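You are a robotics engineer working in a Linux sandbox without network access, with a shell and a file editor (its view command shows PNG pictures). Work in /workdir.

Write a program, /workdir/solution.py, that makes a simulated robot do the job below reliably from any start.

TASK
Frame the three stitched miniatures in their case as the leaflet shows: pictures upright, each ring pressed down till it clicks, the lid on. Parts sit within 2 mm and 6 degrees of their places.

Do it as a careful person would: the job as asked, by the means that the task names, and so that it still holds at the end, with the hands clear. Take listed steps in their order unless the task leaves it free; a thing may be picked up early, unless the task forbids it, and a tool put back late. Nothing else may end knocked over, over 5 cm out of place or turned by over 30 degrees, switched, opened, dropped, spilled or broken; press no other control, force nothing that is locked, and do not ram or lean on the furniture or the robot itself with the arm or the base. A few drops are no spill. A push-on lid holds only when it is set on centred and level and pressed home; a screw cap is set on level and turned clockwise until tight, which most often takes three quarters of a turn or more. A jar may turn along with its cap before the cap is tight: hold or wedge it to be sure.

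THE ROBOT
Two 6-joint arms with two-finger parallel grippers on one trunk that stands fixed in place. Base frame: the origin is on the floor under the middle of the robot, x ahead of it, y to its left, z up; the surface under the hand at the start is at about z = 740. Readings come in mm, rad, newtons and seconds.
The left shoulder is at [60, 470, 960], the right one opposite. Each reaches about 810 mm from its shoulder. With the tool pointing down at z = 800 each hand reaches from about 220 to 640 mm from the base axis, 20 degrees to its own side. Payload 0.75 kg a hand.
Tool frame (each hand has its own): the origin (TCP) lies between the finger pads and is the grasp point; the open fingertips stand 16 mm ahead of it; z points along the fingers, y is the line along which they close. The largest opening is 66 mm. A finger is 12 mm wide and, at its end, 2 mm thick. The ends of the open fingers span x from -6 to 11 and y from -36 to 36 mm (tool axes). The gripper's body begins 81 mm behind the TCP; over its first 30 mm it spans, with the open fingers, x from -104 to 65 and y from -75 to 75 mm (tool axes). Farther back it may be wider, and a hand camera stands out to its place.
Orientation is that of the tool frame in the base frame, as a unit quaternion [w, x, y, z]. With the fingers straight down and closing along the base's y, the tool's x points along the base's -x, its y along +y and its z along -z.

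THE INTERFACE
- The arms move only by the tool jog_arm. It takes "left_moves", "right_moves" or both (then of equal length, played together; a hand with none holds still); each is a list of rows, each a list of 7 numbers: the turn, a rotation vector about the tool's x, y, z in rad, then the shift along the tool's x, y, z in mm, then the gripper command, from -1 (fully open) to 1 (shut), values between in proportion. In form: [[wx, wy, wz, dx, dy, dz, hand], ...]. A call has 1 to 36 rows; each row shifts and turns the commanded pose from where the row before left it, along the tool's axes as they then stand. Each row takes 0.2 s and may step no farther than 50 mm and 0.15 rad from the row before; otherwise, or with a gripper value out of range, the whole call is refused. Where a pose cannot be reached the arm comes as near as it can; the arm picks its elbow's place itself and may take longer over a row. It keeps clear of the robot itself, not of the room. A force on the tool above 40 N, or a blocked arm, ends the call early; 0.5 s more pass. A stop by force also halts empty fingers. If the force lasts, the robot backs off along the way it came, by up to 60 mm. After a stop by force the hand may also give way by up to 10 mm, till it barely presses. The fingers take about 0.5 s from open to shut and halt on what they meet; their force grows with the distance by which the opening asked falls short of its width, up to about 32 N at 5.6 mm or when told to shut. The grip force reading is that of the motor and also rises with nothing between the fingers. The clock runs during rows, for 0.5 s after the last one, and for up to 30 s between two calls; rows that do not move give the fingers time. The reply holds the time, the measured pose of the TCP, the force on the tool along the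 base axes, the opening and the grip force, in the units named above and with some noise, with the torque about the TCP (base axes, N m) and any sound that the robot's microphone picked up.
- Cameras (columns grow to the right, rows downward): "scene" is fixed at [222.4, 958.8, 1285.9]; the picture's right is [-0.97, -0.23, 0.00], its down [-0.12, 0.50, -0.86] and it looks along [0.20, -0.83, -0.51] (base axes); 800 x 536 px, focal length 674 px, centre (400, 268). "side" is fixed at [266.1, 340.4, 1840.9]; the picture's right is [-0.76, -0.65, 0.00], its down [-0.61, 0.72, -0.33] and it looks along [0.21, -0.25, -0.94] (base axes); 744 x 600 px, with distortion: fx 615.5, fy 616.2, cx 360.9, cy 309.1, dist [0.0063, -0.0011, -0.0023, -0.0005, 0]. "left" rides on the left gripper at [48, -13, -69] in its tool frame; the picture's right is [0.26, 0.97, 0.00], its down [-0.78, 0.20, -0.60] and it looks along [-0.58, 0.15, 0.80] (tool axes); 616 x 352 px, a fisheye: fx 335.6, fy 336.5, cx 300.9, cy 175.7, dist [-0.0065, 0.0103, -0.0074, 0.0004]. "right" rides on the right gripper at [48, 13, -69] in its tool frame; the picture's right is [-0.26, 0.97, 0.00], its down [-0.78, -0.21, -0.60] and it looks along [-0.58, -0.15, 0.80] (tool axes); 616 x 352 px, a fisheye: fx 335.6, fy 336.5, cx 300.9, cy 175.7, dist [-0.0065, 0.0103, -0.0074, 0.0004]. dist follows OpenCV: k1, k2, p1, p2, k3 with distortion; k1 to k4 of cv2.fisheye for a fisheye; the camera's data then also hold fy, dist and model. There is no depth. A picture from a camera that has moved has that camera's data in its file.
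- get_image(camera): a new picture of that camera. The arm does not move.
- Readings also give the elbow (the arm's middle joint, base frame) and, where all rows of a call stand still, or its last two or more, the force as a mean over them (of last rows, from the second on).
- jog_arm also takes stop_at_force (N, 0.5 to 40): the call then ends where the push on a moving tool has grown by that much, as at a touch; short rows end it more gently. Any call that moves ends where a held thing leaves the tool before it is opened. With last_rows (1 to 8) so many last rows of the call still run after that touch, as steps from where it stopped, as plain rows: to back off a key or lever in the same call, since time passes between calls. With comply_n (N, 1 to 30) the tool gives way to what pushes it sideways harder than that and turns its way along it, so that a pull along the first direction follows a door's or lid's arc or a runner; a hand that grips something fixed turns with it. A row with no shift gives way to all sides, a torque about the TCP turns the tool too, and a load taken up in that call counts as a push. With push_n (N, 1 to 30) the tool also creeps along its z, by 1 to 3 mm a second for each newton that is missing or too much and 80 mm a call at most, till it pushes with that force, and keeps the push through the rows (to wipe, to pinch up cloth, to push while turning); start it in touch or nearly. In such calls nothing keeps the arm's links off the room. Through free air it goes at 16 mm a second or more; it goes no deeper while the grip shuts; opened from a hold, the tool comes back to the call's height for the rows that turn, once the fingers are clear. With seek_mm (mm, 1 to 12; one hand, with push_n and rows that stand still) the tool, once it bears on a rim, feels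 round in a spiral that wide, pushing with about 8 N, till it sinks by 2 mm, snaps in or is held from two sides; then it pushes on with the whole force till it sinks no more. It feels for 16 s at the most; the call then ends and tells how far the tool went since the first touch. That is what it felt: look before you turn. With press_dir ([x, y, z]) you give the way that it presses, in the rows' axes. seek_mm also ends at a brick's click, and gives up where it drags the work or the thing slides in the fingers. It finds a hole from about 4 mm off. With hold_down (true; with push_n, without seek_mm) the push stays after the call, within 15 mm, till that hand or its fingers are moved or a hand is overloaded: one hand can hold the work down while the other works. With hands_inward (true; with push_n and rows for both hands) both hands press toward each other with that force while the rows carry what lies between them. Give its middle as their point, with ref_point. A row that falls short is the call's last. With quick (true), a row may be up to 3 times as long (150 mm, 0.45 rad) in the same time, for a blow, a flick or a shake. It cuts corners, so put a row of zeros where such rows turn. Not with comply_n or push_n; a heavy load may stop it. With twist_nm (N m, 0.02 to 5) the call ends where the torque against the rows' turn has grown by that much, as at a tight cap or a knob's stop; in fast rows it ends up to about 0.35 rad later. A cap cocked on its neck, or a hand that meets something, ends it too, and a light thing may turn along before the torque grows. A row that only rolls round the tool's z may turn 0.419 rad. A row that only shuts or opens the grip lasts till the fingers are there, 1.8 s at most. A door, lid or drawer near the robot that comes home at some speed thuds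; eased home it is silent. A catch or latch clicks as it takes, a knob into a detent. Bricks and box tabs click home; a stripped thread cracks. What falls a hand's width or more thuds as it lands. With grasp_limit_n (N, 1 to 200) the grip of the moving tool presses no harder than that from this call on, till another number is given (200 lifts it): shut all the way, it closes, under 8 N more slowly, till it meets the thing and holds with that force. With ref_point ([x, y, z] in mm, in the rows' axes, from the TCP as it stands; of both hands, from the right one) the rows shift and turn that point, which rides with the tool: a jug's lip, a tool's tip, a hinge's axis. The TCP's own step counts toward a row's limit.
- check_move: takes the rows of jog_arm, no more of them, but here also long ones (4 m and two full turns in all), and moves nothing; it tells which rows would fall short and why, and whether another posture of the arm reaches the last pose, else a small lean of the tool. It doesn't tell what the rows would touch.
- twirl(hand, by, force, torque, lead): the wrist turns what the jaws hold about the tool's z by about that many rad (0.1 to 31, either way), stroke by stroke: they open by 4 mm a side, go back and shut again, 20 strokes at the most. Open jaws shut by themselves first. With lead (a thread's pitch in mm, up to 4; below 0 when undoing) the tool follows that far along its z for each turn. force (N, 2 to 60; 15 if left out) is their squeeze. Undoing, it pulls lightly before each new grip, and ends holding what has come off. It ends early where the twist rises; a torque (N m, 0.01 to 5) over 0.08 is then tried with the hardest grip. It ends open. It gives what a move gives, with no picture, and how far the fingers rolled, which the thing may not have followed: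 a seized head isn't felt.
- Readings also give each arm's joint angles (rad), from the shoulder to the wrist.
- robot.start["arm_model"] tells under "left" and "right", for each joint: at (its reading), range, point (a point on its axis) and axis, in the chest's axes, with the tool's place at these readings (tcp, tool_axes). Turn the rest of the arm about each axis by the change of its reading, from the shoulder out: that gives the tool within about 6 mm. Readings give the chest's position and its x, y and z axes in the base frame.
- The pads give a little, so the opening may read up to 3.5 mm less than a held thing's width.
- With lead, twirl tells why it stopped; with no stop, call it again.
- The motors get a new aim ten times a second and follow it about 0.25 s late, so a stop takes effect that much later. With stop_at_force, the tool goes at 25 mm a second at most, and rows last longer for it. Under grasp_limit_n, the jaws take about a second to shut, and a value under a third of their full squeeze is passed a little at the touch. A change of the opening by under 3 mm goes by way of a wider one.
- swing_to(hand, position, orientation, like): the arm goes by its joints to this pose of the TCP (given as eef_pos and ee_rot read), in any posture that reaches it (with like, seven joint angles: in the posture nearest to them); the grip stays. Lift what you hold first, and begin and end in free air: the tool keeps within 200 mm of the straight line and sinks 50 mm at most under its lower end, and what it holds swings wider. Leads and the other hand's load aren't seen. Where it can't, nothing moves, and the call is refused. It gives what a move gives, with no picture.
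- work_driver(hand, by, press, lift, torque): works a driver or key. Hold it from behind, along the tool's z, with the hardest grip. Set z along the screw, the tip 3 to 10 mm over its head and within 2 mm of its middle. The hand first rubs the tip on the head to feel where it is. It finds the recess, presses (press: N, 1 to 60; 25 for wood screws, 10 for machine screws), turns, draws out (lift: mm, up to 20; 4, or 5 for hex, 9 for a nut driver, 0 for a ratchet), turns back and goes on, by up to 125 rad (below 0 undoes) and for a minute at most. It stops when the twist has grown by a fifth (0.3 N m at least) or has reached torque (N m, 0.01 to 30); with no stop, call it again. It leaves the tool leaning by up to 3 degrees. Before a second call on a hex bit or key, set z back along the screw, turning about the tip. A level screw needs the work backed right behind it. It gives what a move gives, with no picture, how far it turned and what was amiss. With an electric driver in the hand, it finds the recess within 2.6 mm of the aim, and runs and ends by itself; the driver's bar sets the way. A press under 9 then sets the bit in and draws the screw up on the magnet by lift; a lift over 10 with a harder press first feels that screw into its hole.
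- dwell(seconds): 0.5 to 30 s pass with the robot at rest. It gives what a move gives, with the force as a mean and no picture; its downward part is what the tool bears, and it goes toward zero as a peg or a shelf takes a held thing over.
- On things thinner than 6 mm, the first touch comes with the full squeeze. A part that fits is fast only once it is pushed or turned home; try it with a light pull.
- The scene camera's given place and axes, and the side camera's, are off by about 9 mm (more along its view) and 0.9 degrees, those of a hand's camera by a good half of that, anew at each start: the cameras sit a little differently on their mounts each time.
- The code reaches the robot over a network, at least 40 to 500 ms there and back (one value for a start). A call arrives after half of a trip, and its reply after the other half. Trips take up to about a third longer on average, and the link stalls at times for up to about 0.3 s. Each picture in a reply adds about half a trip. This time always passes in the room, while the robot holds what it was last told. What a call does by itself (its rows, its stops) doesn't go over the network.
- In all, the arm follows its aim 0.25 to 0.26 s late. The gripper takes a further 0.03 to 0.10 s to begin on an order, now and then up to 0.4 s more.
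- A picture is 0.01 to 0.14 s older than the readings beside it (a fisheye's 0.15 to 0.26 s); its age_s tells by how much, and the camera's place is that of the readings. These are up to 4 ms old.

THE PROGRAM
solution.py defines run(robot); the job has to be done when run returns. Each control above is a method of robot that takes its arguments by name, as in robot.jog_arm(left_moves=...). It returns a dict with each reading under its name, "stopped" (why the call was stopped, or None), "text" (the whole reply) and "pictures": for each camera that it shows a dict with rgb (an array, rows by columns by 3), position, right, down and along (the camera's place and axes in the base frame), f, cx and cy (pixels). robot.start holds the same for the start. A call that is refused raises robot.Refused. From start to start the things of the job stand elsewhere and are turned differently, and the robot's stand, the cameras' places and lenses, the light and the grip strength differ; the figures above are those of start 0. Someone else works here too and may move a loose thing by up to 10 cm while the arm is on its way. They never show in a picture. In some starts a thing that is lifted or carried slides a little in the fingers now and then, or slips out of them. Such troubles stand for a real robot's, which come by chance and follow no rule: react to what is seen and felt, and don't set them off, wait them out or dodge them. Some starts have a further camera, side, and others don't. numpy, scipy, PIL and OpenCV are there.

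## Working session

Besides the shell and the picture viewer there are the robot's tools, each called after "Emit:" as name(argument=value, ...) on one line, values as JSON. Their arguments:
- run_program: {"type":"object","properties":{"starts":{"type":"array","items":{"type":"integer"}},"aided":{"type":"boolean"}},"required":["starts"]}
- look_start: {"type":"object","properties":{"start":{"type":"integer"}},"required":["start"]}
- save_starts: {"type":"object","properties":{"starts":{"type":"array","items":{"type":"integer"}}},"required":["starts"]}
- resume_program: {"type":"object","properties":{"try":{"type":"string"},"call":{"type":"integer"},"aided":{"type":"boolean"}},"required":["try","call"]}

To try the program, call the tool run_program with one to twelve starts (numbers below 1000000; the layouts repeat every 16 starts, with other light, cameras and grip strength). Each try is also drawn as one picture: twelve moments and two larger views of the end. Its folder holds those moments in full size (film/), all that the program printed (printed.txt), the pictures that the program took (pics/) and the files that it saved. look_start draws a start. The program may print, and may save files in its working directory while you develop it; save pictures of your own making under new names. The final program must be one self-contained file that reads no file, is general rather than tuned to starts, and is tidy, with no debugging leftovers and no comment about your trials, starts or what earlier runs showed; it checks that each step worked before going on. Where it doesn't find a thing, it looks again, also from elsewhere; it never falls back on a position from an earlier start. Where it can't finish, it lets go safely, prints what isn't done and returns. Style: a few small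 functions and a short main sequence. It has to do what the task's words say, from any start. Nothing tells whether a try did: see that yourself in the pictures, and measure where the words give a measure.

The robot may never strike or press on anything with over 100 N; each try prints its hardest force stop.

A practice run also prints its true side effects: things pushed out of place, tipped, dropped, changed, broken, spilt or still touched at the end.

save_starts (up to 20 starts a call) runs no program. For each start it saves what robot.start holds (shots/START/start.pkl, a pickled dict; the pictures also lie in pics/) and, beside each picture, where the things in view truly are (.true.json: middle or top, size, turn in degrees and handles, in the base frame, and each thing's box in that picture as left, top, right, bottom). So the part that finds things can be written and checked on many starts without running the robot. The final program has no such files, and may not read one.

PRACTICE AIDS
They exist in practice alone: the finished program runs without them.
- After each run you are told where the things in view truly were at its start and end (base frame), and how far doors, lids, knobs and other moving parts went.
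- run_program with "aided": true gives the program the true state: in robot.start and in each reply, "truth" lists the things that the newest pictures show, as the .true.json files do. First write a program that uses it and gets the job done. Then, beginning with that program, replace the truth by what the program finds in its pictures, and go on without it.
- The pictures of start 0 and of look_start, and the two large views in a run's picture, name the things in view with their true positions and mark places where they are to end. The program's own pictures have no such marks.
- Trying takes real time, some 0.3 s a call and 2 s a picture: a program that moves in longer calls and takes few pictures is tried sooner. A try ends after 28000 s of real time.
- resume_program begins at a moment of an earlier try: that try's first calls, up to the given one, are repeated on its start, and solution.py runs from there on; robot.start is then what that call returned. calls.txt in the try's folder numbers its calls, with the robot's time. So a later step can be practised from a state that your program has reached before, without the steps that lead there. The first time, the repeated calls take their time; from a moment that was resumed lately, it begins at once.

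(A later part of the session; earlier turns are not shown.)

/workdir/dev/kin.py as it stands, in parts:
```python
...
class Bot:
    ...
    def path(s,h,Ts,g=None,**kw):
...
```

```bash
cd /workdir; cat > audit.py <<'E'
import glob, json, sys, os, numpy as np, cv2
def load(run):
    calls=[l.split() for l in open(run+'/calls.txt')]
    pics=sorted(p for p in glob.glob(run+'/pics/*.json') if not os.path.basename(p).startswith('000'))
    out=[];k=0;seg=0
    for c in calls:
        if c[-1]=='swing_to': seg+=1
        if c[-1]=='get_image':
            d=json.load(open(pics[k])); s=np.array(d['along'])-0.22*np.array(d['down']); s/=np.linalg.norm(s)
            p=np.array(d['position']); dist=(768-p[2])/s[2]
            out.append(dict(f=pics[k][:-5]+'.png',t=float(c[1]),seg=seg,p=p,dist=dist,hit=p+s*dist)); k+=1
    assert k==len(pics),(k,len(pics))
    return out
if __name__=='__main__':
  for run in sorted(glob.glob('runs/03[01]_start*')):
    o=load(run)
    case=o[-1]['hit']
    rec=[i for i,x in enumerate(o) if x['seg']>2 and 262<x['dist']<345 and o[i-1]['dist']<200]
    print(run,'picks',o[-1]['seg']-2,[(i,o[i]['t'],round(o[i]['dist']),np.round(o[i]['hit'][:2]).tolist(),round(o[i-1]['dist'])) for i in rec])
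E
python3 audit.py
```

```text
runs/030_start1600 picks 13 []
runs/030_start1601 picks 14 []
runs/030_start1602 picks 14 []
runs/030_start1603 picks 11 []
runs/030_start1604 picks 14 [(113, 638.4, 298, [516.0, 8.0], 93), (128, 736.6, 297, [512.0, 6.0], 76)]
runs/030_start1605 picks 13 []
runs/030_start1606 picks 13 [(115, 744.6, 295, [503.0, -18.0], 91), (118, 770.9, 275, [494.0, -28.0], 108)]
runs/030_start1607 picks 13 [(89, 492.9, 284, [502.0, 2.0], 112)]
runs/030_start1608 picks 15 [(113, 667.7, 284, [506.0, 69.0], 78), (135, 834.2, 281, [504.0, 71.0], 87)]
runs/030_start1609 picks 14 [(91, 583.2, 280, [503.0, 45.0], 104)]
runs/030_start1610 picks 14 [(143, 812.9, 287, [491.0, 1.0], 89)]
runs/030_start1611 picks 15 []
runs/031_start1612 picks 15 [(83, 419.3, 273, [491.0, -13.0], 89)]
runs/031_start1613 picks 14 []
runs/031_start1614 picks 14 []
runs/031_start1615 picks 14 [(45, 240.8, 272, [493.0, -95.0], 127)]
runs/031_start7008 picks 14 [(177, 991.2, 289, [501.0, 64.0], 122)]
runs/031_start7010 picks 14 []
runs/031_start7012 picks 12 []
runs/031_start7014 picks 12 []
runs/031_start7017 picks 13 [(53, 238.2, 278, [500.0, 47.0], 89)]
runs/031_start7019 picks 15 []
runs/031_start7021 picks 15 [(131, 697.0, 282, [497.0, -28.0], 97)]
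runs/031_start7023 picks 16 [(92, 539.7, 283, [499.0, -88.0], 80), (173, 1060.9, 280, [497.0, -89.0], 106)]
```

```bash
cd /workdir; cat > audit2.py <<'E'
from audit import *
for b in ('030','031'):
  rows=[]
  for run in sorted(glob.glob(f'runs/{b}_start*')):
    o=load(run)
    for i in [i for i,x in enumerate(o) if x['seg']>2 and 262<x['dist']<345 and o[i-1]['dist']<200]:
        ims=[]
        for j in range(i-2,i+2):
            im=cv2.imread(o[j]['f']); cv2.putText(im,f"{run[-4:]} {o[j]['t']}s",(5,25),0,0.9,(0,255,255),2); ims.append(cv2.resize(im,(462,264)))
        rows.append(np.hstack(ims))
  for k in range(0,len(rows),5):
    cv2.imwrite(f'v/audit_{b}_{k}.png',np.vstack(rows[k:k+5])); print(b,k)
E
python3 audit2.py
```

```text
030 0
030 5
031 0
031 5
```

View /workdir/v/audit_031_0.png

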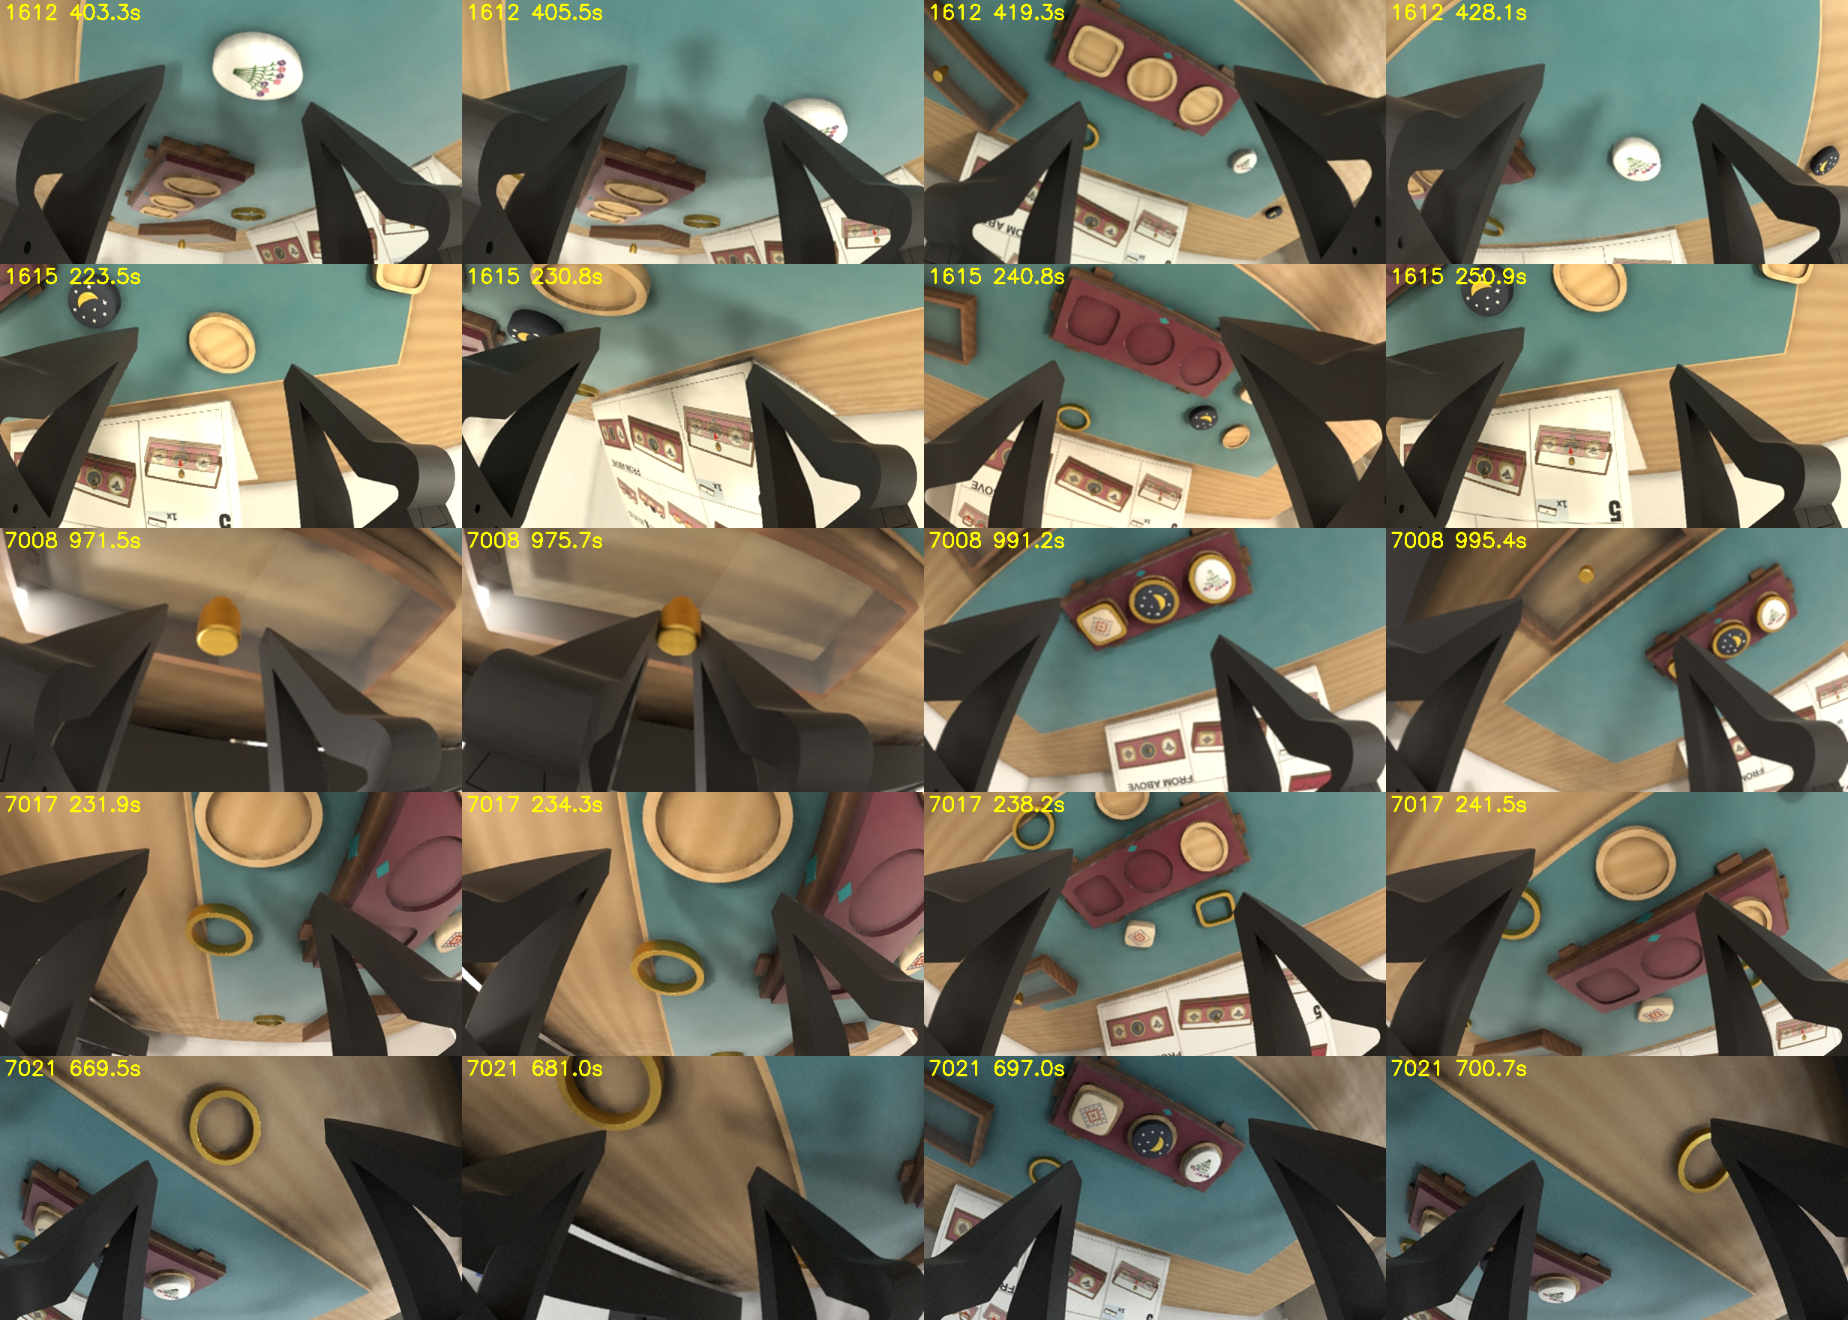

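View /workdir/v/audit_031_5.png

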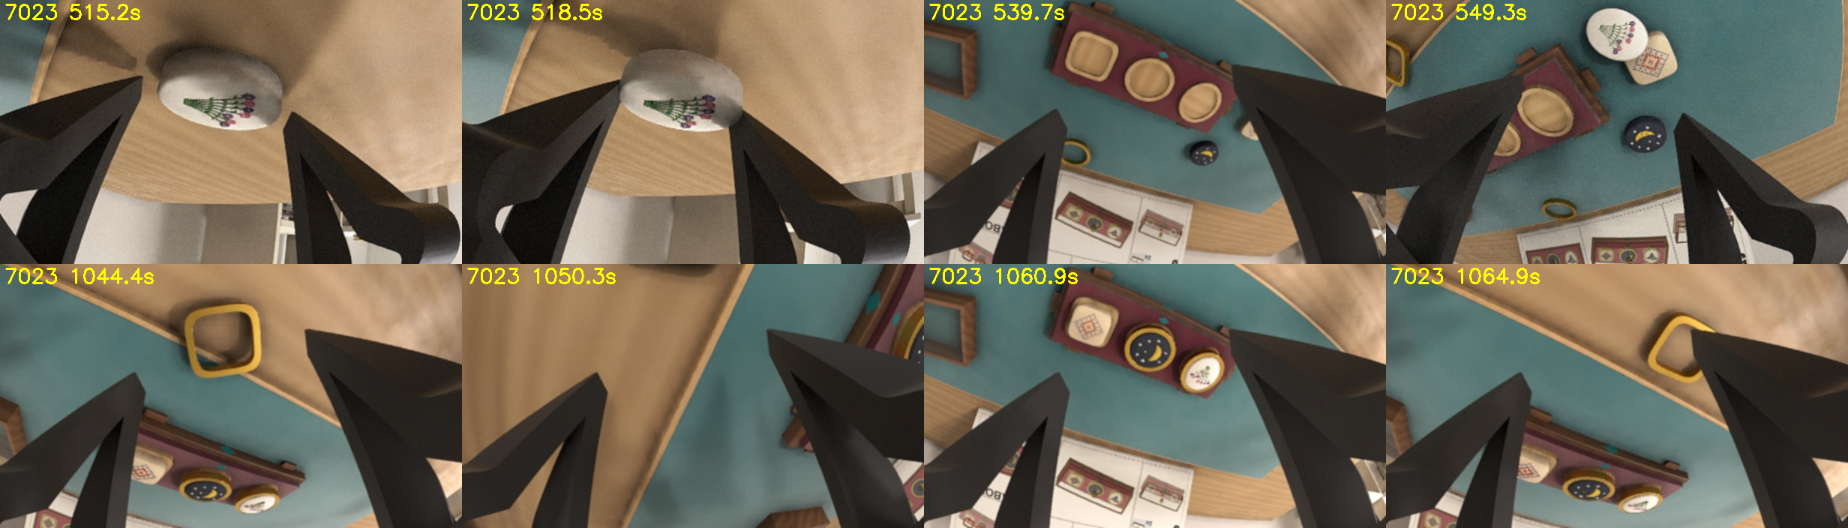

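View /workdir/v/audit_030_0.png

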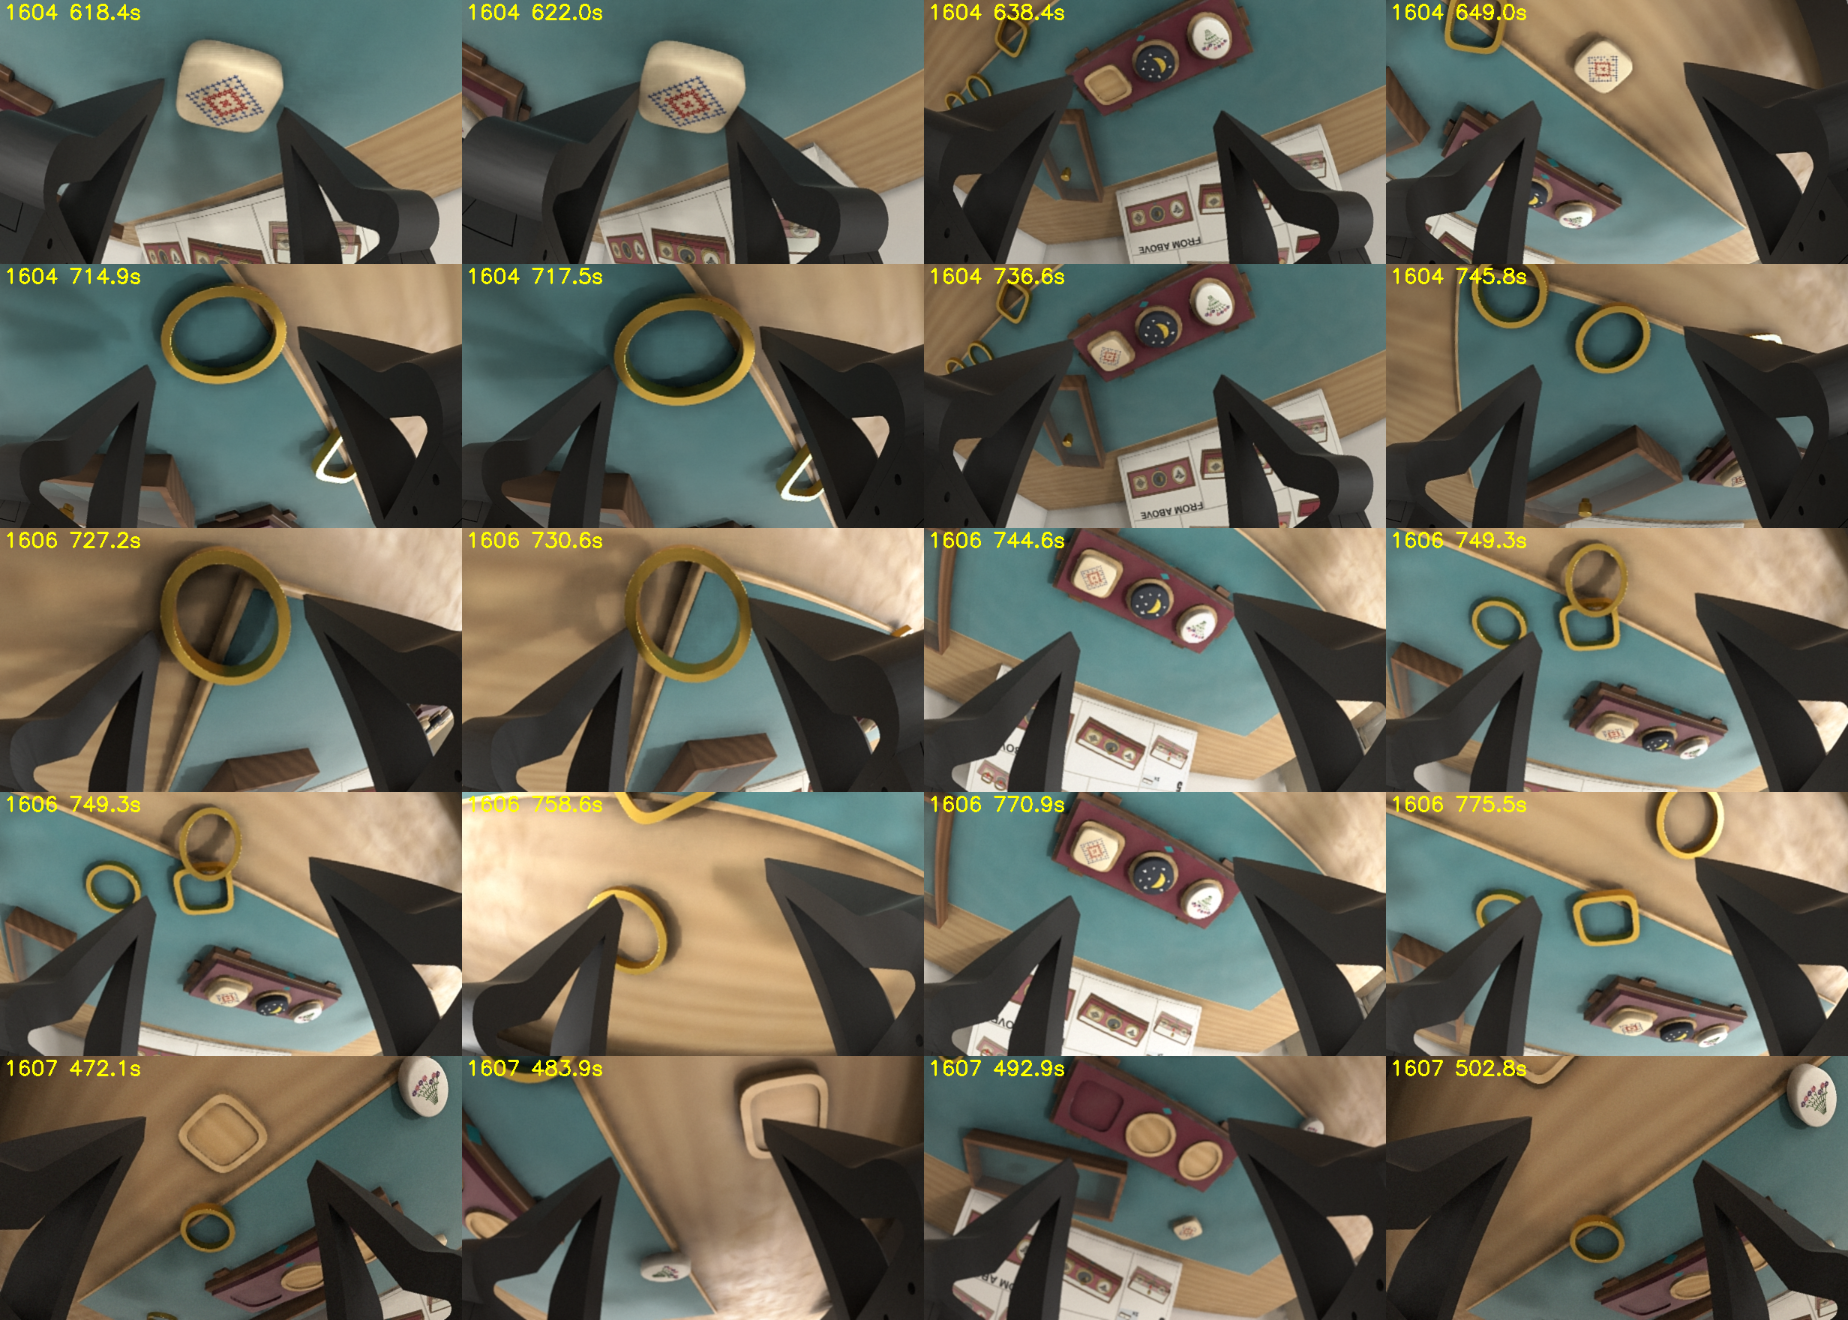

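View /workdir/v/audit_030_5.png

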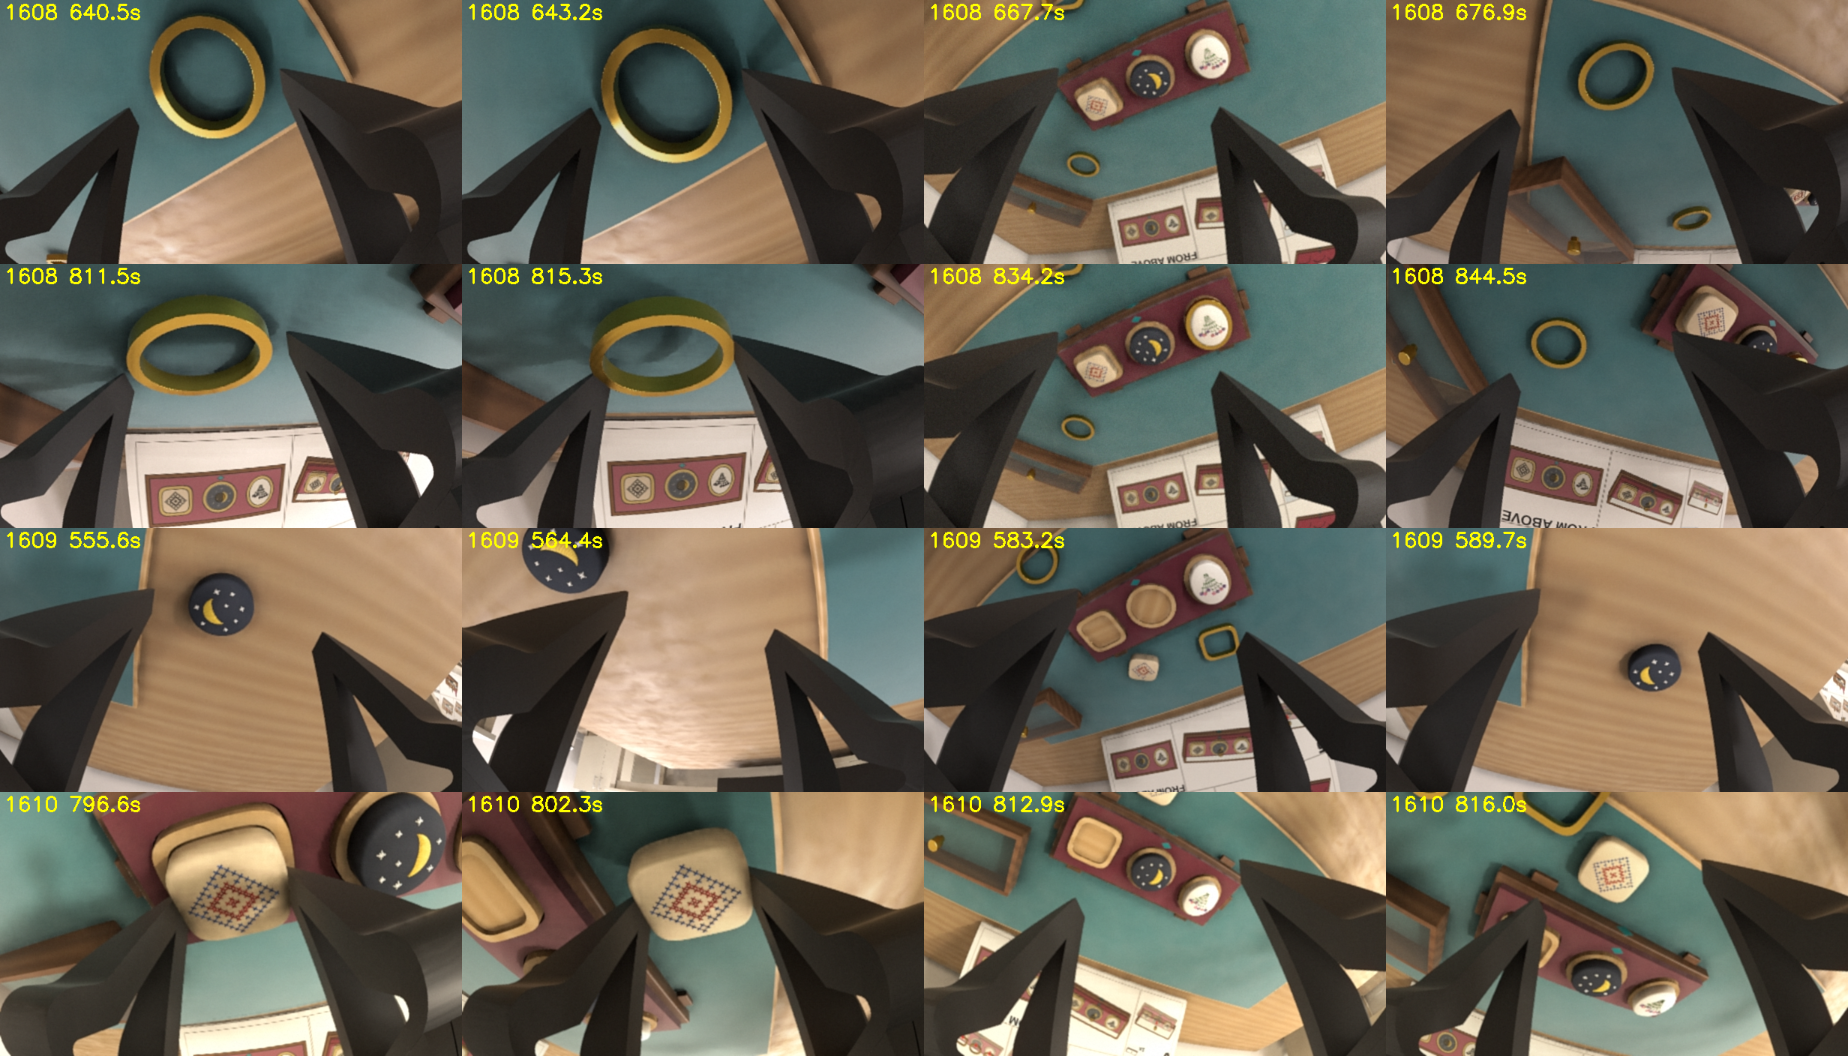

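```bash
cd /workdir; cat > audit3.py <<'E'
from audit import *
ims=[]
for run in sorted(glob.glob('runs/031_start*')):
    o=load(run); im=cv2.imread(o[-1]['f']); cv2.putText(im,run[-4:],(5,25),0,0.9,(0,255,255),2); ims.append(im)
cv2.imwrite('v/ends.png',np.vstack([np.hstack(ims[k:k+3]) for k in range(0,12,3)]))
E
python3 audit3.py; cmp solution.py runs/031_start7023/solution.py && cmp solution.py runs/030_start1600/solution.py && echo unchanged; grep -nE "open\(|imread|imwrite|truth|pickle|np\.load" solution.py; ls runs | sed -E 's/.*start//' | sort -n | uniq -c | awk '$2>=1600'; ls shots | tr '\n' ' '
```

```text
unchanged
      1 1600
      1 1601
      1 1602
      1 1603
      1 1604
      1 1605
      1 1606
      1 1607
      1 1608
      1 1609
      1 1610
      1 1611
      1 1612
      1 1613
      1 1614
      1 1615
      1 7008
      1 7010
      1 7012
      1 7014
      1 7017
      1 7019
      1 7021
      1 7023
0 1 10 11 12 13 14 15 16 17 18 19 2 3 4 5 6 7 8 9 
```

View /workdir/v/ends.png

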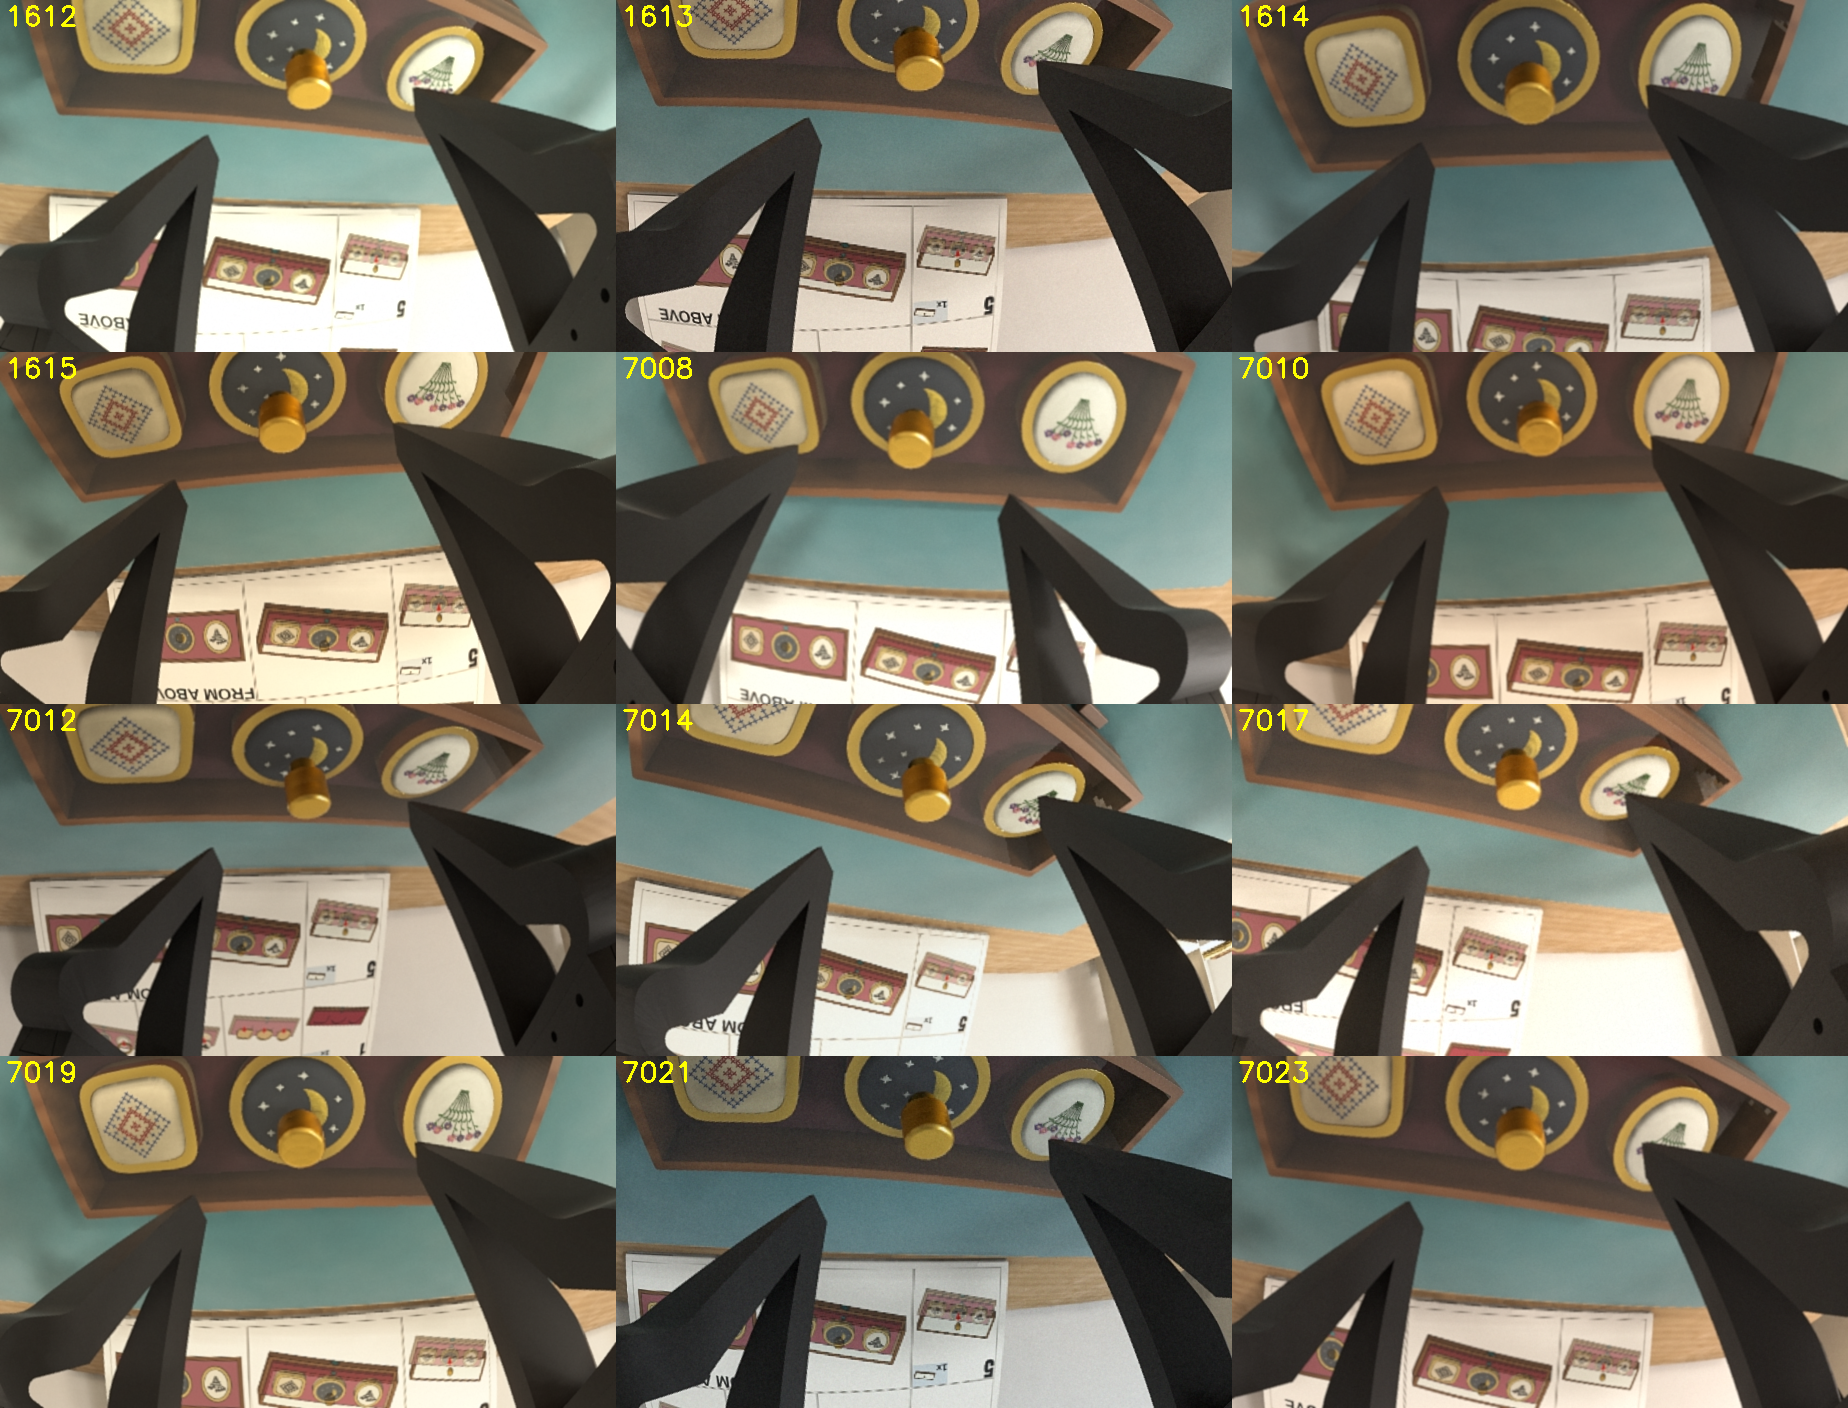

